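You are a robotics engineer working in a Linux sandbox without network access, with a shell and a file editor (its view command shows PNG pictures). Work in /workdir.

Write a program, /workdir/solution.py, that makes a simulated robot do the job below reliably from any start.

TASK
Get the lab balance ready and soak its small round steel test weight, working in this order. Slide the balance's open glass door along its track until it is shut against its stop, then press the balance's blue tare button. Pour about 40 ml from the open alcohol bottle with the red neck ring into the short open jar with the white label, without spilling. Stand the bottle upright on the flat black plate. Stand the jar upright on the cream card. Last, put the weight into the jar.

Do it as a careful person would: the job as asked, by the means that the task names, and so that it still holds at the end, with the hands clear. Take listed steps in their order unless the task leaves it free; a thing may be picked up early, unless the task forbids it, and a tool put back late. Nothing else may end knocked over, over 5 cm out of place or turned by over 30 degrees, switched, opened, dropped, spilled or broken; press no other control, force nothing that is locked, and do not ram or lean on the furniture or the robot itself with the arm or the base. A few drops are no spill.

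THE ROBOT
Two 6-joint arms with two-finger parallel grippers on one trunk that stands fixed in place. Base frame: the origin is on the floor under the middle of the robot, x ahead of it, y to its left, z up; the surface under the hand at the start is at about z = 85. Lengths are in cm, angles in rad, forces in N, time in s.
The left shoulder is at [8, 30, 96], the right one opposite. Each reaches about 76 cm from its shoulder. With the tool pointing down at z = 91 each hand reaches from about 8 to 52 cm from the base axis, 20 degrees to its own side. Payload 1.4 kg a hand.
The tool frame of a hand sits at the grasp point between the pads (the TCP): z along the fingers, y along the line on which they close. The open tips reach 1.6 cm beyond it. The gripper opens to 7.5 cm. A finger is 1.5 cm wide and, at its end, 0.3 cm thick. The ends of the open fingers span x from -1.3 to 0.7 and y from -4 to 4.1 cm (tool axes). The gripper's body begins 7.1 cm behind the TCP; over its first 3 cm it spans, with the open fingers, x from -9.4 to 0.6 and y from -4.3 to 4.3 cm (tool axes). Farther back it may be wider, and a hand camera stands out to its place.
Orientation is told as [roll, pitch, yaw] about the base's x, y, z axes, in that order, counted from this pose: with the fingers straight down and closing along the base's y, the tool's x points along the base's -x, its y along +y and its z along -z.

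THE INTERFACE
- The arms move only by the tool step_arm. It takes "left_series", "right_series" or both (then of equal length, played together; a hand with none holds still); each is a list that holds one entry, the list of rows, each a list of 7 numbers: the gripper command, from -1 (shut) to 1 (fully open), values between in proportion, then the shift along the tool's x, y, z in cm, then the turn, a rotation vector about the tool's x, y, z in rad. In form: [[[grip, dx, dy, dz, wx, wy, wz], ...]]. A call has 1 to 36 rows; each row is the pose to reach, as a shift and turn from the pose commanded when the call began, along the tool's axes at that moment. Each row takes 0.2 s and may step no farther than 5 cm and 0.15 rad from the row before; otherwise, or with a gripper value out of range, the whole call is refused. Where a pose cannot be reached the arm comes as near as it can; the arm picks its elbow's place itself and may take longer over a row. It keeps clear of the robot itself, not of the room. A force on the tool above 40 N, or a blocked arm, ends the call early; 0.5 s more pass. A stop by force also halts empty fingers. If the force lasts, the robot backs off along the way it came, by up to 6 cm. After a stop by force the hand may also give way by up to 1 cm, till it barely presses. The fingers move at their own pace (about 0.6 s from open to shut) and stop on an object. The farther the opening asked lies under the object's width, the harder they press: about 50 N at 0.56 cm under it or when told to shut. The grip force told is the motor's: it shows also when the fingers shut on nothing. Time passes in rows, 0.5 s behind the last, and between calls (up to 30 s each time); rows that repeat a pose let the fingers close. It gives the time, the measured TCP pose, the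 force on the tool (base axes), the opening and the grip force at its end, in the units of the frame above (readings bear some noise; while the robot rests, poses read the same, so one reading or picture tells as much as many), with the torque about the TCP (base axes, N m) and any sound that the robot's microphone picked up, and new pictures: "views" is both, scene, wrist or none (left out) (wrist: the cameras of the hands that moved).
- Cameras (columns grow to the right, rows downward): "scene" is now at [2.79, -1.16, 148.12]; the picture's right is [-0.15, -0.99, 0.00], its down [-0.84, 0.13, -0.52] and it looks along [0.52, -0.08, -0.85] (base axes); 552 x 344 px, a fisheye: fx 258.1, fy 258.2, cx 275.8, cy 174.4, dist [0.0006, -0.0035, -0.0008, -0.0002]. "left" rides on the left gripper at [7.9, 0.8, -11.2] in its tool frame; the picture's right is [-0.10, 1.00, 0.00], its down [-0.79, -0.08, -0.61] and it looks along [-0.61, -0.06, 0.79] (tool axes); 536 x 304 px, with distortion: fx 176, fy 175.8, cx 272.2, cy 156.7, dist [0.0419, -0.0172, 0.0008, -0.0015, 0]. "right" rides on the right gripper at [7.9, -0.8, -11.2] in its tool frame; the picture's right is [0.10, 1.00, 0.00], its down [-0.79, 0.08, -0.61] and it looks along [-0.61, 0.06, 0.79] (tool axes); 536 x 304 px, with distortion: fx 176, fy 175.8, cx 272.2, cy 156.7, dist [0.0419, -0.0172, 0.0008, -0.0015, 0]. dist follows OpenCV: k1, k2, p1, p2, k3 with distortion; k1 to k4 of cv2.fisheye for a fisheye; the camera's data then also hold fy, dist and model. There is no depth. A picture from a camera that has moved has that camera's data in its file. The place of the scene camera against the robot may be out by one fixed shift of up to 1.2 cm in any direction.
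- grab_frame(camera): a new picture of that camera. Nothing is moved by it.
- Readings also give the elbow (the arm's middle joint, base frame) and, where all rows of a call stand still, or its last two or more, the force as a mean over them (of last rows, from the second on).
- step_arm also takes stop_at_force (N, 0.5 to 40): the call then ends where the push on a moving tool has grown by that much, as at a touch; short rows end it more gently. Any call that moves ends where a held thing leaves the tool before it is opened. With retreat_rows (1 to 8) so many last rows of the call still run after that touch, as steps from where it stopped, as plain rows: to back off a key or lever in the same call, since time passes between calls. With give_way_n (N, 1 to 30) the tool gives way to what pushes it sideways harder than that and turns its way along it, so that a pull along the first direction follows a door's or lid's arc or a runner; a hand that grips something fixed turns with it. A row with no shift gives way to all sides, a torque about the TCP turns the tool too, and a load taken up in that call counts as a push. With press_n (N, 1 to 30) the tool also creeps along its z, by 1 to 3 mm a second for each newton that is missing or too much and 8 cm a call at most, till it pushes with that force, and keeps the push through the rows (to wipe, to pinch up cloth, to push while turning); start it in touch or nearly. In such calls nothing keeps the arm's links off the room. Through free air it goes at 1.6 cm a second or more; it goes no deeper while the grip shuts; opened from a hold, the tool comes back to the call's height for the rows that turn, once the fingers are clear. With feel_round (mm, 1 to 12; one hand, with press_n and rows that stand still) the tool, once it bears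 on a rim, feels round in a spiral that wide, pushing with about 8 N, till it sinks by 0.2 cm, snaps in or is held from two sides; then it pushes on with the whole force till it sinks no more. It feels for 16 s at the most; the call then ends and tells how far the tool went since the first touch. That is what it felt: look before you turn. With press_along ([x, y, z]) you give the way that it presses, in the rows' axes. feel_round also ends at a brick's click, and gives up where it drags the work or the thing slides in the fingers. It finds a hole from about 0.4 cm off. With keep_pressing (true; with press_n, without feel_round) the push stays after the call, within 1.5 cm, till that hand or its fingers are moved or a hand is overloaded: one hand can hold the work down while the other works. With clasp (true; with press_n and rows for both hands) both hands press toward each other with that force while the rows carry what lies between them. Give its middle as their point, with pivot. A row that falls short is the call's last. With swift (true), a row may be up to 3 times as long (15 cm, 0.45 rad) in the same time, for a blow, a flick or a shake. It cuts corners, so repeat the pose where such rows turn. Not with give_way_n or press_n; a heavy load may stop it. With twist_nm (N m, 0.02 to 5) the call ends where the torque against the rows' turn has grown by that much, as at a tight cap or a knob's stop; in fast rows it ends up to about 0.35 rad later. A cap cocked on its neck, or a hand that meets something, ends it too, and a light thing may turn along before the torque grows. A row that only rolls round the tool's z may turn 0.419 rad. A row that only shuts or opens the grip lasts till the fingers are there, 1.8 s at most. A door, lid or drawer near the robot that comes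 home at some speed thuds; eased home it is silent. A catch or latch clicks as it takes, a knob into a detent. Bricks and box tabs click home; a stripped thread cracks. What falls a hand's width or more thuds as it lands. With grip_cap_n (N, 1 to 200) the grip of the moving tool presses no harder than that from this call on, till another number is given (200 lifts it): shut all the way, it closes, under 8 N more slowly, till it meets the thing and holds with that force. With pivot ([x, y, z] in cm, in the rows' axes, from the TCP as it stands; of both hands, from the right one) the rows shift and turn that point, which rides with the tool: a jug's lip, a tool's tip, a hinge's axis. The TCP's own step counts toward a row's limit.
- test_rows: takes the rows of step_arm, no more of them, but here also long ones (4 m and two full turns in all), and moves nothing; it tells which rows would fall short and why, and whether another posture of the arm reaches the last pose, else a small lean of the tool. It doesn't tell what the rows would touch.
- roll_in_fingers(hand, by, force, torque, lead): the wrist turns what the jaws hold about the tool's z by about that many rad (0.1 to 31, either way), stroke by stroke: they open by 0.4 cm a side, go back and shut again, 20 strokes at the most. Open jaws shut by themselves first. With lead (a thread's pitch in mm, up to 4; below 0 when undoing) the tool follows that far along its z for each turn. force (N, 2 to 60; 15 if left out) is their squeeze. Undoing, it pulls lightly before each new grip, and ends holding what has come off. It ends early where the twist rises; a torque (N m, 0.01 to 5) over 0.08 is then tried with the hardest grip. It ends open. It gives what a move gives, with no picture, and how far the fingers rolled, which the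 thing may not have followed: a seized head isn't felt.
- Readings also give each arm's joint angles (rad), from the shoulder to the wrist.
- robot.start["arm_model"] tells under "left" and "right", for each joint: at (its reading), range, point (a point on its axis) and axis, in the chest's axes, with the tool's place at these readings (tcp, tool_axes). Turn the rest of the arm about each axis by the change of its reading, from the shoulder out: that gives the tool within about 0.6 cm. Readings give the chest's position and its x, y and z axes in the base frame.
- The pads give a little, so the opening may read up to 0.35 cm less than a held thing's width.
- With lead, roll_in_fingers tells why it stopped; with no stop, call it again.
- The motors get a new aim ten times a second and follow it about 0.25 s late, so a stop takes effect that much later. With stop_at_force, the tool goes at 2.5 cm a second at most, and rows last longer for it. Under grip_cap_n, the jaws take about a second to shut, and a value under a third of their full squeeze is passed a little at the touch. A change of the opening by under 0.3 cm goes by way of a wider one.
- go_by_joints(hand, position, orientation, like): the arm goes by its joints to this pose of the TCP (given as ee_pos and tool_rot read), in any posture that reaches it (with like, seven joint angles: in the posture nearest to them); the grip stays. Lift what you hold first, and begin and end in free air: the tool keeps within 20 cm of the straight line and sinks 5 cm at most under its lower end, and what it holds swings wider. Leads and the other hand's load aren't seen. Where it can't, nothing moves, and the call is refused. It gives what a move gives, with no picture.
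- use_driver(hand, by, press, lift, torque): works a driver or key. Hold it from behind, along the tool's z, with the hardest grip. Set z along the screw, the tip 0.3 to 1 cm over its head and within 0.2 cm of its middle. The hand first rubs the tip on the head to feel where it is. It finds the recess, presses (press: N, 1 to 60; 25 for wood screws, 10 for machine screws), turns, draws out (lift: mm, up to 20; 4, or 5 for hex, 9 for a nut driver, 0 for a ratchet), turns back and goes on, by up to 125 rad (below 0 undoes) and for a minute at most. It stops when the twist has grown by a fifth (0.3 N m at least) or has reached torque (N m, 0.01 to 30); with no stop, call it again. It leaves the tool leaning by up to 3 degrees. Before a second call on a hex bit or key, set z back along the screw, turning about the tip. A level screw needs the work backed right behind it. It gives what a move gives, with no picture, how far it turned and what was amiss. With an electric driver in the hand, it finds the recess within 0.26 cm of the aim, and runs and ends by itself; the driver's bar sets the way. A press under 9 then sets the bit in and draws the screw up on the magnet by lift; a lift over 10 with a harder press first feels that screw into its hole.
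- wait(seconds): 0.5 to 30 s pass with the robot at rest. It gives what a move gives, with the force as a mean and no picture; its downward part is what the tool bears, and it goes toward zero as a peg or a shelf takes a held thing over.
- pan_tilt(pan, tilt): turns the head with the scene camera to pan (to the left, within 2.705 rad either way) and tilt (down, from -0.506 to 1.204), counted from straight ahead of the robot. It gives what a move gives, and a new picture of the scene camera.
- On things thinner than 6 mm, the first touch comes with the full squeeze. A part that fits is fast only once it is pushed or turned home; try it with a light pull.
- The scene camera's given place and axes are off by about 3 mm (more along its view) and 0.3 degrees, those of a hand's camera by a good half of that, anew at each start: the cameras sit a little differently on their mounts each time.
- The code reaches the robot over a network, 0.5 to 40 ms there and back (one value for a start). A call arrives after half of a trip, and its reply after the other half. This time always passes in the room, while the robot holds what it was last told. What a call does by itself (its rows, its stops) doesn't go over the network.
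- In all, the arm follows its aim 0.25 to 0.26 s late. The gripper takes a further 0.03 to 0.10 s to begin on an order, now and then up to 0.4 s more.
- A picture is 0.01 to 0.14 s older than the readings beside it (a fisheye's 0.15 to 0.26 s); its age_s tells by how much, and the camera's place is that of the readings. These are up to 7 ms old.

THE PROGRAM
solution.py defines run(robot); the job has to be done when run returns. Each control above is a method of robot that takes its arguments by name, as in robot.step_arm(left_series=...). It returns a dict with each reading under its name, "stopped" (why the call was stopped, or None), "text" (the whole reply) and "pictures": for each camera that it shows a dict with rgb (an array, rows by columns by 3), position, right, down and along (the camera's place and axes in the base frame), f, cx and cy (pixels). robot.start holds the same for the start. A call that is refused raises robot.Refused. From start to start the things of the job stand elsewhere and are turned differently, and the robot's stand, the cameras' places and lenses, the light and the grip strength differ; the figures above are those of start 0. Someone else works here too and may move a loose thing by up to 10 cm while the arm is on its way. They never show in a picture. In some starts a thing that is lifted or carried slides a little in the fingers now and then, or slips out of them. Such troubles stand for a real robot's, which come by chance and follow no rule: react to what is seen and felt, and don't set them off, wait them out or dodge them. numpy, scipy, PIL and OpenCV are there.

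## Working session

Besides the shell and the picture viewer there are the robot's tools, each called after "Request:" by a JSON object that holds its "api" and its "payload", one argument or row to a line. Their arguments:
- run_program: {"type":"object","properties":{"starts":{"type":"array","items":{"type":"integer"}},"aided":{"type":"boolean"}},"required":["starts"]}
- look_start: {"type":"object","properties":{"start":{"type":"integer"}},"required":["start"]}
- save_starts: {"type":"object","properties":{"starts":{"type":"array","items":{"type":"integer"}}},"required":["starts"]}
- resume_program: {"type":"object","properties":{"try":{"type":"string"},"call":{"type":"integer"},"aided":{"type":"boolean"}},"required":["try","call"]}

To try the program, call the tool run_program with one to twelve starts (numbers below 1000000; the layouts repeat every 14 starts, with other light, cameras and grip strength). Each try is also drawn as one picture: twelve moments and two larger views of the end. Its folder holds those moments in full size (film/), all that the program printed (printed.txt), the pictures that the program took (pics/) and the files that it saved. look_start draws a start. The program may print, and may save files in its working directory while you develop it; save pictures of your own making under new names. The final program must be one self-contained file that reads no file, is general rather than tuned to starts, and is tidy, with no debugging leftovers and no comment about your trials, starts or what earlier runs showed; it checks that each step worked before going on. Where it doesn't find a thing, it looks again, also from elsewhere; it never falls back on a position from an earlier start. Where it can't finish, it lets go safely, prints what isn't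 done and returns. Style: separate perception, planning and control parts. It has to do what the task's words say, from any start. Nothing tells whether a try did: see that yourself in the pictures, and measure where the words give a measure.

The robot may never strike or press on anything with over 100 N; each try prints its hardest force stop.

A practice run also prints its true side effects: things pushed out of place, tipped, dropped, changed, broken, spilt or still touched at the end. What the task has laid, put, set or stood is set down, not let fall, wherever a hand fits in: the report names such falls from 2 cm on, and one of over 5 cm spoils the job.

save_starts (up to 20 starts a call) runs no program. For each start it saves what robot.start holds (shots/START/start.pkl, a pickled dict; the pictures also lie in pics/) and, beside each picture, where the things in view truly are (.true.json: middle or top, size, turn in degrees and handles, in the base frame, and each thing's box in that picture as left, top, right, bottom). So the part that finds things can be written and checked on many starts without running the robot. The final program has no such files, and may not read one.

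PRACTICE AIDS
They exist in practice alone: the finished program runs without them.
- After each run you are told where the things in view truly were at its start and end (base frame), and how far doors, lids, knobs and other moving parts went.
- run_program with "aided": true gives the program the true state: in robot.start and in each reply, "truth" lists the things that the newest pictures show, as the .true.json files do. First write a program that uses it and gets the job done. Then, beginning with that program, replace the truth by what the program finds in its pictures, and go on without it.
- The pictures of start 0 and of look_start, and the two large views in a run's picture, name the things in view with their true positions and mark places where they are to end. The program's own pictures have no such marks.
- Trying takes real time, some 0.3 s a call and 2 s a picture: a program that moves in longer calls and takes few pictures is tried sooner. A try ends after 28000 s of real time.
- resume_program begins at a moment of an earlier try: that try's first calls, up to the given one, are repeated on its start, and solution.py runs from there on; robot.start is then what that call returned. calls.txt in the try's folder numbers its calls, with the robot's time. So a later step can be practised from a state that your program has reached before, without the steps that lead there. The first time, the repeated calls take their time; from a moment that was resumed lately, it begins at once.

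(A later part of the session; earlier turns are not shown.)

```bash
cd /workdir; cat src/2a_model.py src/2b_plan.py
```

```text
# ======================================================================================
# Planning
# ======================================================================================

class Kinematics:
    """Closed-form kinematics of one arm: a turret, three parallel joints, and two in the wrist."""

    def __init__(self, model, chest):
        moving = [i for i, (low, high) in enumerate(model["range"]) if high > low]
        self.rest, self.limits, points, axes = (
            np.array(model[key], float)[moving] for key in ("at", "range", "point", "axis"))
        self.points, self.axes = points + chest, unit(axes)
        self.tool = Pose(np.array(model["tcp"]) + chest, rot(rotvec(np.array(model["tool_axes"]).T)))
        self.base = self.points[0]
        wrist = self.points[5] + self.axes[5] * ((self.points[4] - self.points[5]) @ self.axes[5])
        self.wrist = self.tool.R.T @ (wrist - self.tool.p)
        chain = np.vstack([self.points[1:4], wrist])
        plane = np.stack([(chain - self.base) @ np.cross(self.axes[1], UP), chain[:, 2]], -1)
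        self.shoulder, self.links = plane[0], norm(np.diff(plane, axis=0))
        fingers = self.tool.R[:, 2]
        self.signs = np.round([self.axes[0] @ UP, -1, -1, -1,
                               self.axes[4] @ np.cross(fingers, self.axes[1]), self.axes[5] @ fingers])
        self.zero = self.rest - self.signs * self._solve(self.tool)[0]

    def _solve(self, pose):
        wrist = pose.p + pose.R @ self.wrist
        out = unit(level(wrist - self.base))
        fingers = pose.R[..., 2]
        sideways = np.arcsin(np.clip((fingers * np.cross(UP, out)).sum(-1), -1, 1))
        hand = np.arctan2(fingers[..., 2], (fingers * out).sum(-1))
        upper, fore, last = self.links
        dr = norm(level(wrist - self.base)) - last * np.cos(hand) - self.shoulder[0]
        dz = wrist[..., 2] - last * np.sin(hand) - self.shoulder[1]
        bend = np.arccos(np.clip((dr ** 2 + dz ** 2 - upper ** 2 - fore ** 2) / (2 * upper * fore), -1, 1))
        rise = np.arctan2(dz, dr) + np.arctan2(fore * np.sin(bend), upper + fore * np.cos(bend))
        back = np.cos(hand)[..., None] * UP - np.sin(hand)[..., None] * out
        roll = np.arctan2((pose.R[..., 1] * back).sum(-1), -(pose.R[..., 0] * back).sum(-1))
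        angles = np.stack([np.arctan2(out[..., 1], out[..., 0]), rise, -bend,
                           hand - rise + bend, sideways, roll], -1)
        shoulder = level(self.base) + self.shoulder[0] * out + self.shoulder[1] * UP
        elbow = shoulder + upper * (np.cos(rise)[..., None] * out + np.sin(rise)[..., None] * UP)
        knuckle = shoulder + dr[..., None] * out + dz[..., None] * UP
        links = [elbow + s * (knuckle - elbow) for s in (0, 0.25, 0.5, 0.75, 1)]
        links += [(knuckle + wrist) / 2, wrist + 6 * back]
        return angles, np.stack(links, -2)

    def joints(self, pose):
        return self.zero + self.signs * self._solve(pose)[0]

    def posture(self, pose, offsets=0):
        """How far the joints' readings stay from their ends, and the middles of balls that fill the links."""
        angles, links = self._solve(pose)
        q = self.zero + self.signs * angles - offsets
        slack = np.minimum(q - self.limits[:, 0], self.limits[:, 1] - q).min(-1)
        return np.minimum(slack, -angles[..., 2] - 0.15), links

    def forward(self, q):
        """The tool's pose at these joint angles, with a point on each joint's axis and that axis."""
        R, t, points, axes = np.eye(3), np.zeros(3), [], []
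        for point, axis, angle in zip(self.points, self.axes, q - self.rest):
            points.append(R @ point + t)
            axes.append(R @ axis)
            step = cv2.Rodrigues(axis * angle)[0]
            R, t = R @ step, R @ (point - step @ point) + t
        return Pose(R @ self.tool.p + t, R @ self.tool.R), np.array(points), np.array(axes)

    def heading_to(self, point):
        return bearing(point - self.base)


LINK_RADIUS = 3.7
# Sections of a finger along the tool's z: z, x of its back edge, thickness in front and at the back.
FINGER = [(1.6, -0.6, 0.2, 0.2), (0.6, -1.5, 0.4, 0.3), (-0.6, -2.6, 0.65, 0.5), (-2.0, -3.9, 1.15, 0.8),
          (-3.2, -5.0, 1.65, 1.0), (-4.5, -7.0, 2.2, 1.3), (-5.6, -9.7, 2.5, 1.5), (-7.0, -9.7, 2.5, 1.5)]
FINGER_FRONT = 0.65
PALM = [(x, y, z, 0.0) for x in (-9.9, -6.3, -2.7, 0.9) for y in (-4.3, 0, 4.3) for z in (-6.5, -8.5)]
MOTORS = [(-4.4, 0, -11, 3), (-4.4, 0, -15, 3), (-4.4, 0, -19, 3), (-8, 0, -10, 1.8)]
CAMERA_STALK = [(1, 0, -12.2, 0.6), (3.2, 0, -12.2, 0.7), (5.4, 0, -12, 0.9), (8.7, 0, -11.7, 2.0)]


def finger_balls(opening, sides=(-1, 1), sections=FINGER):
    balls = []
    for (z, back, front_thickness, back_thickness), side in product(sections, sides):
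        for s in (0, 0.5, 1):
            x = FINGER_FRONT + s * (back - FINGER_FRONT)
            thickness = front_thickness + s * (back_thickness - front_thickness)
            balls.append((x, side * (opening / 2 + thickness), z, 0.0))
        balls.append((back, side * opening / 2, z, 0.0))
    return np.array(balls)


def hand_balls(opening):
    """Balls (x, y, z, radius) in the tool's frame that stand for the hand."""
    return np.vstack([finger_balls(opening), PALM, MOTORS, CAMERA_STALK])


def mouth_fit(hold, opening, R, radius):
    """How deep a held thing can hang in a round mouth, and the middle of that mouth from the TCP."""
    sections = ndimage.zoom(np.array(FINGER), (5, 1), order=1)
    points, fit = np.vstack([finger_balls(opening, sections=sections), hold.balls()])[:, :3] @ R.T, None
    for depth in np.arange(0.5, SHAPES["jar"].height - 0.6, 0.25):
        middle, needed = cv2.minEnclosingCircle(np.float32(points[points[:, 2] < points[:, 2].min() + depth, :2]))
        if needed > radius and fit:
            break
        fit = depth, np.r_[middle, points[:, 2].min() + depth]
    return fit


class Hold(namedtuple("Hold", "name foot axis")):
    """A thing in the fingers: the middle of its foot and its axis, in the tool's frame."""

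    @classmethod
    def of(cls, name, thing, tool):
        return cls(name, within(tool, thing.p), thing.R[:, 2] @ tool.R)

    def balls(self):
        rings = [circle(radius, z, 12) for radius, z in SHAPES[self.name].profile]
        rings.append(circle(SHAPES[self.name].radius, 0.35 * SHAPES[self.name].height, 12))
        points = self.foot + np.vstack(rings) @ swing(UP, self.axis).T
        return np.c_[points, np.zeros(len(points))]

    def upright(self, heading):
        """Tool axes that hold the thing upright with the fingers toward this heading."""
        R = swing(self.axis, UP)
        return rot(UP * (heading - bearing(np.cross(R[:, 1], UP)))) @ R

    def standing(self, foot, heading):
        R = self.upright(heading)
        return Pose(foot - R @ self.foot, R)


def box_distance(points, low, high):
    d = np.maximum(np.array(low) - points, points - np.array(high))
    return norm(np.maximum(d, 0)) + np.minimum(d.max(-1), 0)


class World:
    """What the scene holds at one moment, as the planner needs it."""

    def __init__(self, scene):
        self.balance = Balance(*scene.belief["balance"], scene.belief["gap"][0])
        self.things = {name: scene.thing(name).pose for name in scene.resting() if name != "balance"}
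        self.clutter = scene.clutter
        self.kinematics = {side: arm.kinematics for side, arm in scene.arms.items()}
        self.offsets = {side: scene.belief[side, "offsets"] for side in SIDES}

    def top(self, name):
        """The middle of a flat thing's upper face."""
        return self.things[name].p + UP * FLATS[name][2]

    def distance(self, points, skip=()):
        """From each point to the nearest known obstacle above the bench."""
        distances = [np.full(points.shape[:-1], 50.0)]
        if "balance" not in skip:
            q = self.balance.local(points)
            panel = (q - Balance.BUTTON) @ Balance.PANEL_NORMAL + 0.25
            distances += [box_distance(q, (-16.6, -10.6, 0), (6.5, 10.6, 31)),
                          np.maximum(box_distance(q, (5, -10.3, 0), (16.8, 10.3, 8)), panel),
                          box_distance(q, (-11.2 - self.balance.gap, 9.6, 8), (0, 10.5, 30))]
            if "knob" not in skip:
                distances.append(norm(points - self.balance.knob()) - 1.0)
        for name in (set(self.things) & set(SHAPES)) - set(skip):
            q = within(self.things[name], points)
            out, over = norm(q[..., :2]) - SHAPES[name].radius_at(q[..., 2]), q[..., 2] - SHAPES[name].height
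            distances.append(np.where((out > 0) & (over > 0), np.hypot(out, over), np.maximum(out, over)))
        return np.min(distances, 0)


OPEN = 7.5
# How each thing is taken: the opening, the leans to try with what each costs, and the approach's length.
GRIPS = {
    "bottle": (OPEN, {68: 0.0, 62: 0.3, 74: 0.5}, 7.0),
    "jar": (OPEN, {50: 0.0, 58: 0.1, 66: 0.3, 40: 0.4, 72: 0.8}, 7.0),
    "weight": (5.0, {30: 0.0, 22: 0.2, 38: 0.1, 44: 0.3, 50: 0.6, 56: 1.2}, 4.5),
}
WEIGHT_PINCH = np.array([0.15, 0.0, 1.2])
KNOB_BY_FINGERS = np.array([-0.3, 0.0, 0.85])
CARRYING_HEIGHT = 2.2

Grasp = namedtuple("Grasp", "score side foot near pose")
Placing = namedtuple("Placing", "score heading")
Reach = namedtuple("Reach", "score side R")


def grasp_pose(name, foot, heading, lean):
    R = aim(heading, lean)
    if name == "weight":
        return Pose(foot + UP * WEIGHT_HEAD - R @ WEIGHT_PINCH, R)
    height = max(6.8 if name == "bottle" else 4.6, 3.9 - (R @ CAMERA_STALK[-1][:3])[2])
    return Pose(foot + UP * height + 0.2 * compass(heading), R)


def backed_off(name, pose):
    """The pose from which the fingers slide round a thing, or to which they leave it."""
    fingers = pose.R[:, 2]
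    return shifted(pose, -GRIPS[name][2] * (fingers if name == "weight" else unit(level(fingers)) - 0.1 * UP))


def behind_knob(balance, R, gap, out=0.0):
    """The pose in which the side of the shut fingers touches the back of the knob."""
    return Pose(balance.knob(gap) + balance.axes @ (-1.05, out, 0) - R @ KNOB_BY_FINGERS, R)


def over_button(balance, R, height):
    """The pose that has the leading corner of the shut fingertips this high over the button's middle."""
    normal = balance.axes @ Balance.PANEL_NORMAL
    corner = np.array([np.clip(-2.5 * R[:, 0] @ normal, -0.55, 0.55), 0, 1.55])
    return Pose(balance.place(Balance.BUTTON) + height * normal - R @ corner, R)


class Pour(namedtuple("Pour", "score heading way lift")):
    """Tipping the bottle along the level direction way, its lip ending lift above the jar's mouth."""

    def pose(self, hold, jar, tilt):
        upright, degrees = hold.upright(self.heading), np.asarray(tilt) / DEG
        lip = hold.foot + SHAPES["bottle"].height * hold.axis + LIP_RADIUS * upright.T @ self.way
        back = np.interp(degrees, (0, 30, 55, 70), (8.0, 5.0, 1.8, 0.6))
        above = (np.interp(degrees, (0, 30, 55, 70, 78), (6.2, 6.2, 2.8, 0.7, 0))
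                 + np.interp(degrees, (0, 55), (0, self.lift)))
        place = jar + UP * (SHAPES["jar"].height + above[..., None]) - self.way * back[..., None]
        R = rot(np.asarray(tilt)[..., None] * np.cross(UP, self.way)) @ upright
        return Pose(place - R @ lip, R)


class Dip(namedtuple("Dip", "score R")):
    """Lowering the held weight through the jar's mouth with these tool axes."""

    def poses(self, hold, opening, jar):
        """The pose just above the mouth and the deepest one."""
        depth, mouth = mouth_fit(hold, opening + 0.4, self.R, MOUTH_RADIUS - 0.3)
        deep = Pose(jar + UP * SHAPES["jar"].height - mouth, self.R)
        return shifted(deep, UP * (depth + 1.5)), deep


def best_of(options):
    options = [option for option in options if option is not None]
    return max(options, key=lambda option: option.score) if options else None


def parked(kinematics):
    """Where a hand waits: beside its shoulder, out of the other's way and of the head's view."""
    heading = 60 * DEG * np.sign(kinematics.base[1])
    return Pose(level(kinematics.base) + 24 * compass(heading) + UP * (BENCH + 16), aim(heading, 28 * DEG))


def sweep(kinematics, a, b):
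    """A path from a to b that swings about the shoulder."""
    base = level(kinematics.base)
    first, turn = bearing(a.p - base), wrap(bearing(b.p - base) - bearing(a.p - base))
    back, radii = rot(-UP * turn), norm(level(np.array([a.p, b.p]) - base))
    straight = through(a, Pose(base + back @ (b.p - base), back @ b.R))
    s = np.linspace(0, 1, max(len(straight.p), int(abs(turn) * max(*radii, 20) / 1.5) + 2))
    radius = np.interp(s, (0, 1), radii)
    points = np.stack([base[0] + radius * np.cos(first + s * turn), base[1] + radius * np.sin(first + s * turn),
                       a.p[2] + s * (b.p[2] - a.p[2])], -1)
    return Pose(points, rot(s[:, None] * turn * UP) @ rot(s[:, None] * rotvec(back @ b.R @ a.R.T)) @ a.R)


class Planner:
    """Chooses hands, poses and paths that are in reach and clear of what the world holds."""

    def __init__(self, world):
        self.world, self.kinematics = world, world.kinematics

    def slack(self, side, path):
        return self.kinematics[side].posture(path, self.world.offsets[side])[0].min()

    def room(self, side, path, opening, hold=None, skip=()):
        """The room at each pose of a path, in cm; a joint near its end counts as little room."""
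        balls = hand_balls(opening)
        if hold is not None:
            balls, skip = np.vstack([balls, hold.balls()]), skip + (hold.name,)
        slack, links = self.kinematics[side].posture(path, self.world.offsets[side])
        points = np.concatenate([path.p[:, None] + np.einsum("nij,kj->nki", path.R, balls[:, :3]), links], 1)
        radii = np.r_[balls[:, 3], np.full(links.shape[1], LINK_RADIUS)]
        known = np.minimum(self.world.distance(points, skip), points[..., 2] - BENCH + 1.0) - radii
        # The clutter also holds the room that is merely hidden, so it may be grazed as a last resort.
        clutter = self.world.clutter.distance(points) - radii
        return np.minimum(np.minimum(known, np.maximum(clutter, 0.7 + 0.2 * clutter)).min(1), (slack - 0.03) * 25)

    def headings(self, side, point, span, step):
        """Headings round the straight one from the shoulder, each with its offset in degrees."""
        straight = self.kinematics[side].heading_to(point)
        return [(straight + offset * DEG, abs(offset)) for offset in range(-span, span + 1, step)]

    def lookouts(self, side, point):
        """Poses in free air from which the hand's camera looks over the bench toward a point."""
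        base, straight = level(self.kinematics[side].base), self.kinematics[side].heading_to(point)
        for turn, reach, lean, height in ((0, 30, 28, 17), (-8, 36, 42, 20), (12, 27, 22, 15), (-18, 27, 32, 18),
                                          (6, 23, 15, 14), (20, 33, 38, 22)):
            heading = straight + turn * DEG
            pose = Pose(base + reach * compass(heading) + UP * (BENCH + height), aim(heading, lean * DEG))
            if self.room(side, through(pose, pose), OPEN).min() > 2.5:
                yield pose

    def _detour(self, side, pose, height, reach, style):
        base = level(self.kinematics[side].base)
        out = level(pose.p - base)
        far = base + unit(out) * min(norm(out), reach) + UP * max(pose.p[2], height)
        R = aim(bearing(out), 55 * DEG) if style == "straighten" else pose.R
        corner = level(far) + UP * pose.p[2] if style == "back" else level(pose.p) + UP * far[2]
        return [pose] + ([Pose(corner, pose.R)] if style in ("back", "up") else []) + [Pose(far, R)]

    def route(self, side, start, goal, opening, hold=None, lowest=0.0):
        """The cheapest path with room to spare. A held thing stays upright, and low where it can."""
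        if hold is None:
            heights, styles = BENCH + np.array([0, 12, 17, 22]), ("slant", "up", "back", "straighten")
        else:
            under = (hold.balls()[:, :3] @ start.R[2]).min()
            heights, styles = BENCH - under + np.array([CARRYING_HEIGHT, 6, 12, 16]), ("up", "back")
        options = []
        for height, reach, first, last in product(heights, (99, 58, 50, 42, 34, 26), styles, styles):
            out = self._detour(side, start, max(height, lowest), reach, first)
            back = self._detour(side, goal, max(height, lowest), reach, last)[::-1]
            corners = np.array([pose.p for pose in out + back])
            cost = norm(np.diff(corners, axis=0)).sum() + 6 * ((first == "straighten") + (last == "straighten"))
            options.append((round(cost + (3 * height if hold else 0), 2), out, back))
        best, tried = (-np.inf, None), set()
        for cost, out, back in sorted(options, key=lambda option: option[0]):
            key = tuple(np.round([pose.p for pose in out + back], 1).ravel()) + (cost,)
            if key in tried:
                continue
            tried.add(key)
            parts = [through(*out), sweep(self.kinematics[side], out[-1], back[0]), through(*back)]
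            path = Pose(np.concatenate([x.p for x in parts]), np.concatenate([x.R for x in parts]))
            room, gone = self.room(side, path, opening, hold), lengths_along(path)
            wanted = np.minimum(2.5, np.minimum(room[0] + 0.2 * gone, room[-1] + 0.2 * (gone[-1] - gone)) - 0.3)
            spare = (room - wanted).min()
            if spare >= 0:
                return path
            if spare > best[0] and room.min() > min(0.6, room[0] - 0.2, room[-1] - 0.2):
                best = (spare, path)
        if best[1] is None:
            raise Failed(f"there is no free way for the {side} hand")
        return best[1]

    def door(self):
        """The hand and tool axes with which to push the door shut by its knob."""
        balance, options = self.world.balance, []
        for side, offset, lean in product(SIDES, range(-35, 36, 5), (70, 78, 86, 94)):
            R = aim(bearing(-balance.axes[:, 1]) + offset * DEG, lean * DEG)
            corners = (balance.gap + 1.5, 6), (balance.gap + 1.5, 0), (-2, 0), (0, 6)
            path = through(*[behind_knob(balance, R, gap, out) for gap, out in corners], spacing=3)
            room = self.room(side, shifted(path, 1.5 * balance.axes[:, 1]), 3.0, skip=("knob",)).min()
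            reach = (self.slack(side, shifted(path, -0.6 * balance.axes[:, 1])) - 0.03) * 25
            if min(room, reach) > 0.5:
                options.append(Reach(min(room, 1.5) + min(reach / 2, 3) - abs(offset) / 12 - abs(lean - 78) / 40,
                                     side, R))
        return best_of(options)

    def button(self):
        """The hand and tool axes with which to press the tare button with shut fingertips."""
        balance, options = self.world.balance, []
        normal = balance.axes @ Balance.PANEL_NORMAL
        for side in SIDES:
            for (heading, offset), lean, roll in product(self.headings(side, balance.place(Balance.BUTTON), 45, 15),
                                                         range(20, 71, 5), (0, -40, 40, -80, 80)):
                R = aim(heading, lean * DEG, roll * DEG)
                path = through(over_button(balance, R, 4), over_button(balance, R, 0), spacing=4)
                slack = self.slack(side, shifted(path, -1.5 * normal))
                if slack > 0.12:
                    room = self.room(side, shifted(path, 2 * normal), 0.0).min()
                    around = self.room(side, path, 3.0, skip=("balance",)).min()
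                    slant = np.arccos(-R[:, 2] @ normal) / DEG
                    if min(room, around) > 0.7:
                        options.append(Reach(min(room, 1.6) + min(around, 3) + min(slack * 6, 2) - slant / 20
                                             - abs(roll) / 80 - offset / 90, side, R))
        return best_of(options)

    def grasp(self, side, name, lean):
        """The best way for this hand to take a standing thing with this lean (degrees)."""
        foot, options = self.world.things[name].p, []
        for heading, offset in self.headings(side, foot, 48, 8):
            pose = grasp_pose(name, foot, heading, lean * DEG)
            path = through(backed_off(name, pose), pose, shifted(pose, 2.5 * UP), spacing=2.5)
            room = self.room(side, path, GRIPS[name][0], skip=(name,)).min()
            if room > 0.3:
                options.append(Grasp(min(room, 2.5) - offset / 60, side, foot, at(path, 0), pose))
        return best_of(options)

    def take(self, name, uses):
        """The best grasp of a thing after which each of uses(planner, side, hold) still has a plan."""
        options = []
        for side, (lean, cost) in product(SIDES, GRIPS[name][1].items()):
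            grasp = self.grasp(side, name, lean)
            if grasp is not None:
                plans = [use(self, side, Hold.of(name, self.world.things[name], grasp.pose)) for use in uses]
                if all(plans):
                    scores = [grasp.score] + [plan.score for plan in plans]
                    options.append(grasp._replace(score=min(scores) + np.mean(scores) - 2 * cost))
        return best_of(options)

    def placing(self, side, hold, foot=None):
        """The best heading for this hand to stand the held thing on its support, or at foot, and leave it."""
        foot, options = self.world.top(SUPPORTS[hold.name]) if foot is None else foot, []
        for heading, offset in self.headings(side, foot, 48, 8):
            pose = hold.standing(foot, heading)
            path = through(shifted(pose, 2 * UP), pose, backed_off(hold.name, pose), spacing=2.5)
            room = min(self.room(side, path, GRIPS[hold.name][0], skip=(hold.name,)).min(),
                       self.room(side, at(path, slice(1)), GRIPS[hold.name][0], hold).min() + 0.5)
            if room > 0.3:
                options.append(Placing(min(room, 2.5) - offset / 60, heading))
        return best_of(options)

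    def dipping(self, side, hold):
        """The best way for this hand to lower the held weight into the jar."""
        jar, options = self.world.things["jar"].p, []
        for heading, offset in self.headings(side, jar, 40, 8):
            dip = Dip(0, hold.upright(heading))
            room = self.room(side, through(*dip.poses(hold, 1.4, jar), spacing=3.5), 3.0, hold, skip=("jar",)).min()
            if room > 0.3:
                options.append(dip._replace(score=min(room, 2.5) - offset / 60))
        return best_of(options)

    def pour(self, side, hold):
        """The best way to tip the held bottle over the jar, with the stream clear of the fingers."""
        jar, tilts, options = self.world.things["jar"].p, np.array([0, 15, 30, 45, 55, 65, 72, 80, 86]) * DEG, []
        for (heading, offset), turn, forward in product(self.headings(side, jar, 75, 15), (-1, 1), (25, 35, 45)):
            for lift in (1.8, 2.3, 2.8, 3.3, 3.8):
                plan = Pour(0, heading, compass(heading + turn * (90 - forward) * DEG), lift)
                path = plan.pose(hold, jar, tilts)
                slack = self.slack(side, path)
                if slack < 0.12:
                    break
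                if self.room(side, path, 6.2, hold).min() > 0.8:
                    room = self.room(side, path, 6.2, hold, skip=("jar",)).min()
                    options.append(plan._replace(score=min(room, 2.5) + min(slack * 4, 1.2) - 1.2 - offset / 150
                                                 - (lift - 1.8) / 2 - max(0, 40 - forward) / 25))
                    break
        return best_of(options)
```

```bash
cd /workdir; cat src/3_control.py; cat dev/logwrap.py build.sh dev/lg.sh
```

```text
# ======================================================================================
# Control
# ======================================================================================

class Link:
    """The robot's calls, with the newest readings kept and the clicks that were heard counted."""

    def __init__(self, robot):
        self.robot, self.readings, self.clicks = robot, robot.start, 0

    def call(self, tool, **arguments):
        try:
            reply = getattr(self.robot, tool)(**arguments)
        except self.robot.Refused as refusal:
            raise Failed(f"the robot refused {tool}: {refusal}")
        if "left_ee_pos" in reply:
            self.readings = reply
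        self.clicks += "click" in reply["text"]
        return reply

    def pose(self, side):
        R = Rotation.from_euler("xyz", self.readings[side + "_tool_rot"]).as_matrix() @ FINGERS_DOWN
        return Pose(np.array(self.readings[side + "_ee_pos"], float), R)


def paced(path, speed, spin, extra=0.0):
    """Split a path, counted extra cm longer, into calls of poses 0.2 s apart that start and end gently."""
    turns = rotvec(path.R[1:] @ np.swapaxes(path.R[:-1], 1, 2))
    rows = np.maximum((norm(np.diff(path.p, axis=0)) + extra / len(turns)) / speed, norm(turns) / spin) / 0.2
    rows = np.r_[0, np.cumsum(rows + 1e-6)]
    ends = np.linspace(0, rows[-1], int(rows[-1] / 27) + 2)
    for low, high in zip(ends, ends[1:]):
        count = int(np.ceil(high - low)) + (2 if high - low > 1 else 0)
        pace = np.minimum(np.minimum(np.arange(count) + 1, count - np.arange(count)), 3)
        index = np.interp(low + (high - low) * np.cumsum(pace) / pace.sum(), rows, np.arange(len(rows)))
        whole = np.minimum(index.astype(int), len(turns) - 1)
        part = (index - whole)[:, None]
        yield Pose(path.p[whole] + part * (path.p[whole + 1] - path.p[whole]),
                   rot(part * turns[whole]) @ path.R[whole])


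class Arm:
    """Moves one arm to true poses. Its joints are springs with friction, so the commands lead them."""

    STIFFNESS = np.array([8000, 8000, 8000, 1000, 1000, 1000.0])
    PLAY = np.array([0.25, 0.7, 0.55, 0.55, 0.3, 0.25]) * DEG
    MOST_TRIM = np.array([0.5, 1.0, 1.0, 2.0, 1.0, 1.0]) * DEG

    def __init__(self, link, true):
        self.link, self.true, self.side, self.kinematics = link, true, true.side, true.kinematics
        self.command, self.grip, self.force = true.reading, 1.0, np.zeros(3)

    @property
    def pose(self):
        return self.true.tool().pose

    @property
    def opening(self):
        return self.true.opening

    def _lead(self, q, force):
        """By how much the joints' commands must lead for the tool to exert this force."""
        tool, points, axes = self.kinematics.forward(q)
        return np.cross(axes, tool.p - points) @ force / self.STIFFNESS

    def _led(self, reading, lead):
        """The command that is ahead of a reading by these joint angles."""
        q = self.kinematics.joints(reading)
        led = np.clip(q + lead, *(self.kinematics.limits.T + [[0.02], [-0.02]]))
        plain, ahead = self.kinematics.forward(q)[0], self.kinematics.forward(led)[0]
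        return Pose(reading.p + ahead.p - plain.p, ahead.R @ plain.R.T @ reading.R)

    def _trim(self):
        """How far the joints' commands are ahead of their readings, beyond what the force needs."""
        q = self.kinematics.joints(self.true.reading)
        return self.kinematics.joints(self.command) - q - self._lead(q, self.force)

    def _send(self, poses):
        """Play commanded poses; False if the robot ended the call early."""
        steps = through(self.command, *poses, spacing=4.8, turn=0.145)
        for first in range(1, len(steps.p), 36):
            part, (p, R) = at(steps, slice(first, first + 36)), self.command
            rows = np.c_[np.full(len(part.p), self.grip), (part.p - p) @ R, rotvec(R.T @ part.R)]
            reply = self.link.call("step_arm", **{self.side + "_series": [rows.tolist()]})
            ended = reply["stopped"] or "out of reach" in reply["text"]
            if ended:
                self.link.call("wait", seconds=0.6)
            self.true.note(self.link.pose(self.side), self.link.readings[self.side + "_opening"])
            if ended:
                self.command, self.force = self.true.reading, np.zeros(3)
                return False
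            self.command = at(part, -1)
        return True

    def follow(self, path, speed=15.0, spin=0.6, force=None, fresh=False):
        """Move along a path, the tool's push changing to force on the way. fresh forgets the trim."""
        force = self.force if force is None else np.array(force, float)
        for poses in paced(path, speed, spin, norm(force - self.force) / 1.5):
            q, trim = self.kinematics.joints(self.true.reading), self._trim()
            play = np.clip(trim, -self.PLAY, self.PLAY)
            trim = np.zeros(6) if fresh else np.clip(trim - play, -self.MOST_TRIM, self.MOST_TRIM)
            commands = []
            for p, R, push in zip(poses.p, poses.R, np.linspace(self.force, force, len(poses.p) + 1)[1:]):
                reading = self.true.reading_for(Pose(p, R))
                goal = self.kinematics.joints(reading)
                play, q = np.clip(play + 6 * (goal - q), -self.PLAY, self.PLAY), goal
                commands.append(self._led(reading, play + trim + self._lead(q, push)))
            self.force = force
            if not self._send(commands):
                return False
        return True

    def move(self, *poses, **how):
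        return self.follow(through(self.pose, *poses), **how)

    def settle(self, goal, tolerance=0.15, tries=4):
        """In free air, correct until the tool is at goal; gives the distance that is left."""
        for _ in range(tries):
            if norm(self.pose.p - goal.p) < tolerance and norm(rotvec(self.pose.R @ goal.R.T)) < tolerance * 4 * DEG:
                break
            if (abs(self._trim()) > self.PLAY + self.MOST_TRIM).any():
                # So large a trim is not real: the robot has set its command anew.
                self.command = self._led(self.true.reading, self._lead(self.kinematics.joints(goal), self.force))
            self.move(goal, speed=5.0, spin=0.3)
        return norm(self.pose.p - goal.p)

    def set_opening(self, width):
        grip = float(np.clip(2 * width / OPEN - 1, -1, 1))
        if grip != self.grip:
            self.grip = grip
            self._send([self.command] * 4)




# ---- dev logging
import pickle as _pickle, traceback as _tb, time as _time, sys as _sys
LOG, TXT, _Q, _JOB = [], [], {}, []
np.set_printoptions(precision=2, suppress=True, linewidth=250)
_NAMES = {'bottle': 'alcohol bottle', 'jar': 'nozzle tip jar', 'beaker': 'lab beaker', 'weight': 'test weight', 'plate': 'black shim plate', 'card': 'lot card'}
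def _tag():
    f, names = _sys._getframe(1), []
    while f:
        if isinstance(f.f_locals.get('self'), Worker) and not f.f_code.co_name.startswith('<') and f.f_code.co_name not in ('picture', 'look', '_w'):
            names.append(f.f_code.co_name + ':%d' % f.f_lineno * (len(names) < 9 and f.f_code.co_name in ('_push_door', '_press_button', '_grip', 'set_down', '_pour_out', '_dip', 'stand')))
        f = f.f_back
    return '/'.join(names[::-1])
def say(*a):
    TXT.append('%3d ' % (len(LOG) - 1) + ' '.join(str(np.round(x, 2)) if isinstance(x, (np.ndarray, float)) else str(x) for x in a))
def _pack(reply):
    r = dict(reply)
    r['pictures'] = {k: dict(p, rgb=None, png=cv2.imencode('.png', p['rgb'])[1]) for k, p in (reply.get('pictures') or {}).items()}
    return r
_call = Link.call
def _logged(self, tool, **arguments):
    reply = _call(self, tool, **arguments)
    LOG.append((_tag(), _pack(reply), {'tool': tool, 'args': arguments}))
    extra = [l for l in reply.get('text', '').split('\n') if l and not l.startswith(('left', 'right', 'time', 'chest', 'head pan', 'truth', 'taken', 'stops so far'))]
    if extra or reply.get('stopped'):
        say('!!', LOG[-1][0], reply.get('stopped'), [e[:200] for e in extra]); 'click' in TXT[-1] or print(TXT[-1][:200])
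    return reply
Link.call = _logged
_match = Scene._match
def _m(self, look, name, loose=0):
    r = _match(self, look, name, loose); _Q[name] = (r[0].quality, r[0].shown); return r
Scene._match = _m
EVENTS, _DEPTH = [], [0]
_init = Look.__init__
def _i(self, source, picture):
    _init(self, source, picture); self.index = len(LOG) - 1
Look.__init__ = _i
def _record(cls, name):
    old = getattr(cls, name)
    def _w(self, *a, **k):
        if not _DEPTH[0]:
            EVENTS.append((len(LOG) - 1, getattr(self, 'side', None), name, [('look', x.index) if isinstance(x, Look) else ('pose', tuple(x)) if isinstance(x, Pose) else ('', x) for x in a], k))
        _DEPTH[0] += 1
        try: return old(self, *a, **k)
        finally: _DEPTH[0] -= 1
    setattr(cls, name, _w)
_record(TrueArm, 'note')
for _n in ('survey', 'observe', 'calibrate', 'find', 'find_moved', 'take', 'release', 'expect_gap', 'forget'): _record(Scene, _n)
_observe = Scene.observe
def _o(self, look):
    _Q.clear(); i = look.index; reply = LOG[i][1]
    before = {k: a.tool().pose for k, a in self.arms.items()}
    _observe(self, look)
    reply['est'] = dict(camera=tuple(self.camera(look).pose), things={n: tuple(self.thing(n).pose) for n in list(self.rests) + ['knob', 'button']},
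                        tools={k: tuple(a.tool().pose) for k, a in self.arms.items()}, seen=dict(look.seen), belief=self.belief.copy(), held=self.held and (self.held.side, self.held.name, tuple(self.held.pose)),
                        rests={n: tuple(p) for n, p in self.rests.items()}, opening={k: a.opening for k, a in self.arms.items()})
    s = ' '.join('%s%s%02d' % (n[:3], {True: '+', False: '!', None: '?'}[look.seen.get(n, True)], q * 100) for n, (q, sh) in _Q.items() if sh > 0.15)
    if look.source in SIDES:
        a, b = self.arms[look.source].tool().pose, before[look.source]
        s += ' | d %.2f %.1f' % (norm(a.p - b.p), norm(rotvec(a.R @ b.R.T)) / DEG)
    T = {t['name']: t for t in reply.get('truth', [])}
    if self.held:
        pose = self.thing(self.held.name).pose; t = T.get(_NAMES[self.held.name])
        s += ' | tilt %.1f z %.2f' % (np.arccos(min(pose.R[2, 2], 1)) / DEG, pose.p[2] - BENCH)
        if t: s += ' true %s err %s' % (t['tilt'], carried(pose, UP * SHAPES[self.held.name].height / 2) - t['centre'])
    if T:
        s += ' | ' + ' '.join('%s%s' % (n[:3], (self.thing(n).pose.p[:2] - T[_NAMES[n]]['centre'][:2]).round(1)) for n in self.resting() if look.seen.get(n) and _NAMES.get(n) in T and n != 'beaker')
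    if 'door' in LOG[i][0]: s += ' gap %.2f %s' % (self.belief['gap'][0], T.get('lab balance side door', {}).get('now', ''))
    if 'tare' in LOG[i][0]: s += ' button %s' % T.get('lab balance tare button', {}).get('now', '')
    say(LOG[i][0], look.source[0].upper(), s)
Scene.observe = _o
_find = Scene.find
def _f(self, look, name, *a, **k):
    old = self.thing(name).pose.p if name in self.rests else None
    r = _find(self, look, name, *a, **k)
    if name != 'beaker' or r: say('  find', name, look.source, r, old, self.thing(name).pose.p if r else '', self.rests[name].p[2] if r else '', np.array(_Q.get(name, 0)))
    if r and old is not None and norm(old - self.thing(name).pose.p) > 1.5: print(TXT[-1])
    return r
Scene.find = _f
def _wrap(cls, name, show):
    old = getattr(cls, name)
    def _w(self, *a, **k):
        r = old(self, *a, **k); show(self, r, *a); return r
    setattr(cls, name, _w)
_wrap(Worker, 'align', lambda s, r, arm, goal, *a: say('  align', r, arm.pose.p - goal().p, rotvec(arm.pose.R @ goal().R.T) / DEG))
_wrap(Worker, 'recover', lambda *a: print('recovered'))
_wrap(Planner, 'take', lambda s, g, name, *a: g and say('  TAKE', name, g.side, g.score, 'head', bearing(g.pose.R[:, 2]) / DEG, 'lean', np.arccos(-g.pose.R[2, 2]) / DEG))
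_wrap(Planner, 'door', lambda s, g: g and say('  DOOR', g.side, g.score, (bearing(g.R[:, 2]) - s.world.balance.yaw) / DEG + 90, np.arccos(-g.R[2, 2]) / DEG))
_wrap(Planner, 'button', lambda s, g: g and say('  BUTTON', g.side, g.score, bearing(g.R[:, 2]) / DEG, np.arccos(-g.R[2, 2]) / DEG, np.arcsin(g.R[2, 1]) / DEG))
_wrap(Job, '_pour_out', lambda s, r, arm, g: (say('  POUR', r, g.score, g.heading / DEG, bearing(g.way) / DEG, g.lift, 'tilt', s._tilt() / DEG), print(TXT[-1])))
_wrap(Job, '_push_door', lambda s, r, *a: (say('  door', r), r or print(TXT[-1])))
_wrap(Job, '_press_button', lambda s, r, *a: (say('  press', r), r or print(TXT[-1])))
_run = run
def run(robot):
    LOG.clear(); TXT.clear(); EVENTS.clear(); LOG.append(('start', _pack(robot.start), None)); t = _time.process_time()
    try:
        _run(robot)
    except Exception:
        print(_tb.format_exc()[-1200:])
    finally:
        print('calls', len(LOG) - 1, 'pics', sum(len(r['pictures']) for _, r, _ in LOG), 'cpu %.0f' % (_time.process_time() - t))
        LOG[0][1]['events'] = EVENTS; _pickle.dump(LOG, open('log.pkl', 'wb')); open('log.txt', 'w').write('\n'.join(TXT) + '\n')
#!/bin/bash
# build.sh [dev [extra.py]] : concatenates src into solution.py
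cd /workdir; cat $(ls src/*.py | sort) > solution.py
if [ "$1" = dev ]; then [ -n "$2" ] && cat "$2" >> solution.py; cat dev/logwrap.py >> solution.py; fi
python3 -c "import solution" && wc -l solution.py; rm -rf __pycache__
#!/bin/bash
# lg.sh RUN from to [width]
awk -v a=$2 -v b=$3 '$1>=a && $1<=b' /workdir/runs/$1*/log.txt | sed 's/holding\///; s/confirm/c/; s/align/a/; s/shut_door\///; s/tare\///' | grep -v "stops so far: [0-9]*'\]" | cut -c1-${4:-200}
```

```bash
cd /workdir; cat src/4_job.py
```

```text
# ======================================================================================
# The job
# ======================================================================================

class Dropped(Failed):
    """The held thing has left the fingers."""


class Worker:
    """Looks, moves, takes and sets down, using the three parts above."""

    HEAD_TILT = 0.85

    def __init__(self, robot):
        self.link = Link(robot)
        chest = np.array(robot.start["chest position"])
        self.scene = Scene({side: Kinematics(robot.start["arm_model"][side], chest) for side in SIDES},
                           {side: self.link.pose(side) for side in SIDES})
        self.arms = {side: Arm(self.link, self.scene.arms[side]) for side in SIDES}
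        self.pan, self.calibrated, self.taken_from, self.newest = 0.0, set(), None, {}

    @property
    def world(self):
        return World(self.scene)

    @property
    def planner(self):
        return Planner(self.world)

    def place(self, name):
        return self.scene.thing(name).pose.p

    def hold(self, arm):
        """How this arm holds a thing, or None."""
        held = self.scene.held
        if held and held.side == arm.side:
            return Hold.of(held.name, self.scene.thing(held.name).pose, arm.pose)
        return None

    def check_hold(self):
        held = self.scene.held
        if held and self.arms[held.side].opening < 0.5 * WIDTHS[held.name]:
            raise Dropped(f"the {held.name} slipped out of the fingers")

    def picture(self, source):
        self.check_hold()
        return Look(source, self.link.call("grab_frame", camera=source)["pictures"][source])

    def look(self, source):
        """Observe with a camera, unless that was done since the robot last moved."""
        key = source, self.link.readings["time"]
        if key not in self.newest:
            self.newest = {key: self.picture(source)}
            self.scene.observe(self.newest[key])
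            if source == "scene":
                self.scene.find_moved(self.newest[key])
        return self.newest[key]

    def head_pictures(self):
        """Pictures from the head's camera: straight at the bench first, then turned other ways."""
        for turn, tilt in ((0, 0), (-0.35, -0.1), (0.35, -0.1), (0, 0.2)):
            reply = self.link.call("pan_tilt", pan=self.pan + turn, tilt=self.HEAD_TILT + tilt)
            yield Look("scene", reply["pictures"]["scene"])

    def face_bench(self):
        if norm(np.array(self.link.readings["head pan, tilt"]) - (self.pan, self.HEAD_TILT)) > 0.05:
            self.link.call("pan_tilt", pan=self.pan, tilt=self.HEAD_TILT)

    def survey(self):
        """Take the hands up and out of the view, and find the things."""
        for arm in self.arms.values():
            start = level(arm.pose.p)
            arm.move(Pose(start + UP * (BENCH + 12.5), arm.pose.R),
                     Pose(start + (-10, 0, BENCH + 16), aim(0, 28 * DEG)), speed=18.0)
            arm.follow(sweep(arm.kinematics, arm.pose, parked(arm.kinematics)), speed=18.0)
        self.pan = mat_bearing(next(self.head_pictures()).view)
        for look in self.head_pictures():
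            self.scene.survey(look)
            if set(TEMPLATES) - set(self.scene.rests) <= {"beaker"}:
                break
        self.face_bench()
        if "balance" not in self.scene.rests:
            raise Failed("the balance cannot be found")

    def search(self, name):
        """Look for a thing all over the bench, with the head's camera and then with the hands'."""
        around = self.place(name if name in self.scene.rests else "balance")
        for arm in self.arms.values():
            self.withdraw(arm, BENCH + 18)
        found = any(self.scene.find(look, name, around) or self.scene.find(look, name) for look in self.head_pictures())
        self.face_bench()
        for arm in sorted(self.arms.values(), key=lambda arm: norm(arm.kinematics.base - around)):
            for pose in [] if found or self.hold(arm) else self.planner.lookouts(arm.side, around):
                self.travel(self.ready(arm.side), pose)
                look = self.look(arm.side)
                if self.scene.find(look, name, around, 25.0):
                    return
        if not found:
            raise Failed(f"the {name} cannot be found")

    def confirm(self, name, arm=None):
        """Whether a thing is still in its place. If it is not, it is found anew."""
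        if name not in self.scene.rests:
            self.search(name)
            return False
        before, looks = self.place(name), []
        for source in ([arm.side] if arm else []) + ["scene"]:
            looks.append(self.look(source))
            if looks[-1].seen[name]:
                break
        else:
            if arm and looks[0].seen[name] is False and self.scene.find(looks[0], name, before):
                self.scene.observe(looks[0])
            elif any(look.seen[name] is False for look in looks):
                self.search(name)
                return False
            else:
                self.scene.find(looks[-1], name, before, elsewhere=True)
        return norm(self.place(name) - before) < 1.5

    def travel(self, arm, goal, watched=None, lowest=0.0):
        """Go to a pose by a free way; False if, seen from on the way, the watched thing has moved."""
        for _ in range(3):
            hold = self.hold(arm)
            path = self.planner.route(arm.side, arm.pose, goal, arm.opening, hold, lowest)
            to_go = lengths_along(path)[-1] - lengths_along(path)
            halts = [np.argmax(to_go < rest) for rest in (18, 8) if watched and to_go[0] > rest + 5]
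            for first, last in zip([0] + halts, halts + [len(to_go)]):
                if first and not self.confirm(watched, arm):
                    return False
                arrived = arm.follow(at(path, slice(first, last + 1)), *((8.0, 0.45) if hold else (18.0, 0.7)))
                self.check_hold()
                if not arrived:
                    break
            if arrived or norm(arm.pose.p - goal.p) < 1.5:
                return True
        raise Failed(f"the {arm.side} hand cannot get to where it is needed")

    def align(self, arm, goal, watched=None, tolerance=0.2):
        """Bring the tool to goal() by turns of moving and looking; False if the watched thing has moved."""
        for _ in range(3):
            arm.settle(goal(), 0.7 * tolerance, tries=3)
            if not watched:
                self.look(arm.side)
            elif not self.confirm(watched, arm):
                return False
            if norm(arm.pose.p - goal().p) < tolerance:
                break
        return norm(arm.pose.p - goal().p) < 3 * tolerance

    def withdraw(self, arm, lowest=0.0):
        """Take an arm out of the way: to where it waits, or with a thing to where that was taken."""
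        goal = self.taken_from if self.hold(arm) else parked(arm.kinematics)
        if norm(arm.pose.p - goal.p) > 3:
            self.travel(arm, goal, lowest=0.0 if self.hold(arm) else lowest)

    def ready(self, side):
        """The arm of this side, with the other out of its way and its errors known."""
        arm = self.arms[side]
        for other in self.arms.values():
            if other is not arm and not self.hold(other):
                self.withdraw(other)
        if side not in self.calibrated:
            good = 0
            for pose in self.planner.lookouts(side, self.place("balance")):
                self.travel(arm, pose)
                good += self.scene.calibrate(self.picture(side))
                if good == 2:
                    break
            if not good:
                raise Failed(f"the {side} hand's camera does not show the things where they should be")
            self.calibrated.add(side)
        return arm

    def holding(self, name, *uses):
        """The arm that holds a thing, which is picked up first if need be, in a way that suits these uses."""
        for _ in range(6):
            if self.scene.held:
                return self.arms[self.scene.held.side]
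            self.confirm(name)
            grasp = self.planner.take(name, uses)
            if grasp is None:
                raise Failed(f"no hand can take the {name} in a way that serves")
            arm = self.ready(grasp.side)
            arm.set_opening(GRIPS[name][0])
            if self.travel(arm, shifted(grasp.near, self.place(name) - grasp.foot), name):
                self._grip(arm, name, grasp)
        raise Failed(f"the {name} could not be picked up")

    def _grip(self, arm, name, grasp):
        """Slide the fingers round a thing, shut them and lift it; the hand goes back if that fails."""
        def goal(share):
            return shifted(between(grasp.near, grasp.pose, share), self.place(name) - grasp.foot)

        if not self.align(arm, partial(goal, 0), name, 0.4):
            return
        near = goal(0)
        if all(self.align(arm, partial(goal, share), name) for share in (0.5, 1)):
            arm.set_opening(0)
            if -0.6 < arm.opening - WIDTHS[name] < 1.2:
                self.scene.take(arm.side, name)
                self.taken_from = shifted(arm.pose, CARRYING_HEIGHT * UP)
                arm.move(self.taken_from, speed=4.0, force=UP * LOADS[name])
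                self.look(arm.side)
                return
            arm.set_opening(GRIPS[name][0])
        if norm(arm.pose.p - near.p) < 12:
            arm.move(near, speed=6.0)

    def set_down(self, arm, foot, heading):
        """Lower the held thing from just above foot(), let go and draw the hand back."""
        name = self.scene.held.name

        def pose(height):
            return self.hold(arm).standing(foot() + height * UP, heading)

        self.align(arm, partial(pose, 0.7), tolerance=0.25)
        for depth in (0.2, 0.6, 1.2):
            arm.move(pose(-depth), speed=2.0, force=(0, 0, 0))
            self.look(arm.side)
            if self.place(name)[2] < foot()[2] + 0.3:
                break
        self.scene.release(0.25, shifted(STANDING, UP * (foot()[2] - BENCH)))
        arm.move(arm.pose, fresh=True)
        arm.set_opening(GRIPS[name][0])
        arm.move(backed_off(name, shifted(arm.pose, 0.2 * UP)), speed=5.0)

    def recover(self):
        """After a slip: open the hand, draw it back and find the thing again."""
        arm, name = self.arms[self.scene.held.side], self.scene.held.name
        self.scene.release(1.5)
        arm.set_opening(GRIPS[name][0])
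        arm.move(backed_off(name, arm.pose), speed=5.0, force=(0, 0, 0), fresh=True)
        self.search(name)

    def stand_down(self):
        """Set down what is held, and take both hands clear of the bench."""
        if self.scene.held:
            arm = self.arms[self.scene.held.side]
            if arm.opening < 0.5 * WIDTHS[self.scene.held.name]:
                self.scene.release(1.5)
            else:
                self.withdraw(arm)
                foot = level(self.place(self.scene.held.name)) + BENCH * UP
                self.set_down(arm, lambda: foot, bearing(np.cross(arm.pose.R[:, 1], UP)))
        for arm in self.arms.values():
            self.withdraw(arm)


class Job(Worker):
    """The steps of the task. Each checks its result, tries again if need be, and raises Failed at last."""

    def shut_door(self):
        for _ in range(4):
            plan = self.planner.door()
            if plan is None:
                raise Failed("no hand reaches the door's knob")
            arm = self.ready(plan.side)
            if self._push_door(arm, plan.R):
                return
        raise Failed("the door does not stay shut")

    def _push_door(self, arm, R):
        def pose(behind, out):
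            """Behind the knob as it stands now."""
            return behind_knob(self.world.balance, R, self.world.balance.gap + behind, out)

        def at_stop(short, out=0.0):
            return behind_knob(self.world.balance, R, short, out)

        arm.set_opening(3.0)
        self.travel(arm, pose(1.2, 6))
        self.align(arm, partial(pose, 1.2, 5), tolerance=0.6)
        self.align(arm, partial(pose, 1.2, 2.5), tolerance=0.3)
        arm.set_opening(0)
        self.align(arm, partial(pose, 1.2, 0))
        along = self.world.balance.axes[:, 0]
        if self.world.balance.gap > 2.5:
            arm.move(at_stop(2.0), speed=4.0)
            self.scene.expect_gap((at_stop(0).p - arm.pose.p) @ along, 0.4)
            self.look(arm.side)
        arm.move(at_stop(0), speed=0.8)
        arm.move(at_stop(-0.2), speed=0.8, force=2.5 * along)
        stopped = abs((arm.pose.p - at_stop(0).p) @ along) < 0.7
        self.scene.expect_gap(0, 0.3 if stopped else 3.0)
        arm.move(at_stop(0.3), speed=3.0, force=(0, 0, 0), fresh=True)
        arm.move(at_stop(1.0, 0.2), at_stop(1.2, 5), speed=5.0)
        arm.set_opening(3.0)
        for source in (arm.side, "scene"):
            if self.look(source).seen.get("knob"):
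                return stopped and self.world.balance.gap < 0.4
        self.scene.expect_gap(Balance.TRACK / 2, 3.0)
        self.withdraw(arm)
        return self.look("scene").seen.get("knob") and self.world.balance.gap < 0.4

    def tare(self):
        for force in (3.0, 4.0, 5.0, 6.0):
            plan = self.planner.button()
            if plan is None:
                raise Failed("no hand reaches the tare button")
            if self._press_button(self.ready(plan.side), plan.R, force):
                return
        raise Failed("the tare button does not click")

    def _press_button(self, arm, R, force):
        def pose(height):
            return over_button(self.world.balance, R, height)

        normal, clicks = self.world.balance.axes @ Balance.PANEL_NORMAL, self.link.clicks
        arm.set_opening(3.0)
        self.travel(arm, pose(4))
        self.align(arm, partial(pose, 4), tolerance=0.6)
        self.align(arm, partial(pose, 2), tolerance=0.25)
        arm.set_opening(0)
        if self.align(arm, partial(pose, 0.7), tolerance=0.15):
            arm.move(pose(-0.2), speed=1.5)
            arm.move(pose(-0.2), speed=2.0, force=-force * normal)
            arm.move(pose(0.3), speed=4.0, force=(0, 0, 0), fresh=True)
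        arm.move(pose(4), speed=6.0)
        return self.link.clicks > clicks

    def pour(self):
        self.confirm("jar")
        self.confirm("plate")
        arm = self.holding("bottle", Planner.pour, Planner.placing)
        for _ in range(4):
            plan = self.planner.pour(arm.side, self.hold(arm))
            if plan is None:
                raise Failed("the bottle cannot be tipped over the jar")
            if self.travel(arm, plan.pose(self.hold(arm), self.place("jar"), 0.0), "jar"):
                try:
                    if self._pour_out(arm, plan):
                        return
                finally:
                    self.check_hold()
                    self._tip(arm, plan, 0.0, 0.5)
        raise Failed("the bottle's lip could not be brought over the jar")

    def _tilt(self):
        return np.arccos(self.scene.thing("bottle").pose.R[2, 2].clip(-1, 1))

    def _tip(self, arm, plan, tilt, spin):
        path = plan.pose(self.hold(arm), self._jar, np.linspace(self._tilt(), tilt, 16))
        arm.follow(blended(arm.pose, path), 6.0, spin)

    def _pour_out(self, arm, plan):
        """Tip the bottle until it can keep no more than is to stay in it; False if nothing was poured."""
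        def pose(tilt):
            self._jar = self.place("jar")
            return plan.pose(self.hold(arm), self._jar, tilt)

        self._jar = self.place("jar")
        for tilt, tolerance in ((0, 0.8), (35, 0.6), (55, 0.35), (71, 0.2)):
            self._tip(arm, plan, tilt * DEG, 0.35)
            if not self.align(arm, partial(pose, tilt * DEG), "jar", tolerance):
                return False
        goal = FIRST_DROP + AMOUNT / POURED_PER_TILT
        for _ in range(6):
            self._tip(arm, plan, min(goal, max(self._tilt() + 3 * DEG, FIRST_DROP + 2 * DEG)), 0.05)
            self.look(arm.side)
            if self._tilt() > goal - 0.3 * DEG:
                self.link.call("wait", seconds=4.0)
                self.look(arm.side)
                if self._tilt() > goal - 0.5 * DEG:
                    break
        poured = (self._tilt() - FIRST_DROP) * POURED_PER_TILT
        if abs(poured - AMOUNT) > 10:
            print(f"About {poured:.0f} ml were poured, not {AMOUNT:.0f}.")
        return True

    def stand(self, name):
        """Stand a thing on the middle of its support."""
        support = SUPPORTS[name]
        for _ in range(6):
            self.confirm(support)
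            if not self.scene.held and self.confirm(name) and self._stands(name):
                return
            arm = self.holding(name, Planner.placing)
            plan = self.planner.placing(arm.side, self.hold(arm))
            if plan is None:
                raise Failed(f"the {name} cannot be brought onto the {support}")

            def above():
                return self.hold(arm).standing(self.world.top(support) + CARRYING_HEIGHT * UP, plan.heading)

            if self.travel(arm, above(), support) and self.align(arm, above, support, 0.4):
                self.set_down(arm, lambda: self.world.top(support), plan.heading)
                if self.confirm(name, arm) and self._stands(name):
                    return
        raise Failed(f"the {name} does not stand on the {support}")

    def _stands(self, name):
        off = within(self.scene.thing(SUPPORTS[name]).pose, self.place(name))[:2]
        return (abs(off) < np.array(FLATS[SUPPORTS[name]][:2]) / 2 - SHAPES[name].radius + 0.8).all()

    def soak(self):
        arm = self.holding("weight", Planner.dipping)
        for _ in range(4):
            plan = self.planner.dipping(arm.side, self.hold(arm))
            if plan is None:
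                raise Failed("the weight cannot be brought over the jar")
            if self._dip(arm, plan):
                return
        raise Failed("the weight could not be lowered into the jar")

    def _dip(self, arm, plan):
        def pose(share):
            return between(*plan.poses(self.hold(arm), arm.opening, self.place("jar")), share)

        beside = Pose(level(pose(0).p - 7 * unit(level(plan.R[:, 2]))) + UP * self.taken_from.p[2], plan.R)
        if self.planner.room(arm.side, through(beside, beside), arm.opening, self.hold(arm)).min() > 1.5:
            if not (self.travel(arm, beside, "jar") and self.confirm("jar", arm)):
                return False
        self.travel(arm, pose(0))
        above = pose(0)
        inside = all(self.align(arm, partial(pose, share), "jar", 0.18) for share in (0, 0.25, 0.65, 1))
        if inside:
            self.scene.forget("weight")
            arm.set_opening(arm.opening + 0.6)
            arm.move(above, speed=4.0, force=(0, 0, 0))
            arm.set_opening(0)
            if arm.opening > 0.5:
                raise Failed("the weight sticks to the fingers")
        else:
            arm.move(Pose(level(arm.pose.p) + UP * above.p[2], arm.pose.R), speed=4.0)
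        return inside


def run(robot):
    job = Job(robot)
    steps = [("find the things", job.survey), ("shut the door", job.shut_door), ("tare the balance", job.tare),
             ("pour the alcohol", job.pour), ("stand the bottle on the plate", partial(job.stand, "bottle")),
             ("stand the jar on the card", partial(job.stand, "jar")), ("put the weight into the jar", job.soak)]
    slips = 0
    try:
        while steps:
            try:
                steps[0][1]()
                steps.pop(0)
            except Dropped:
                slips += 1
                if slips > 3:
                    raise
                job.recover()
    except Failed as failure:
        print(f"Stopped, as {failure}. Not done: {'; '.join(name for name, _ in steps)}.")
    finally:
        try:
            job.stand_down()
        except Failed as failure:
            print(f"The hands are not clear, as {failure}.")
```

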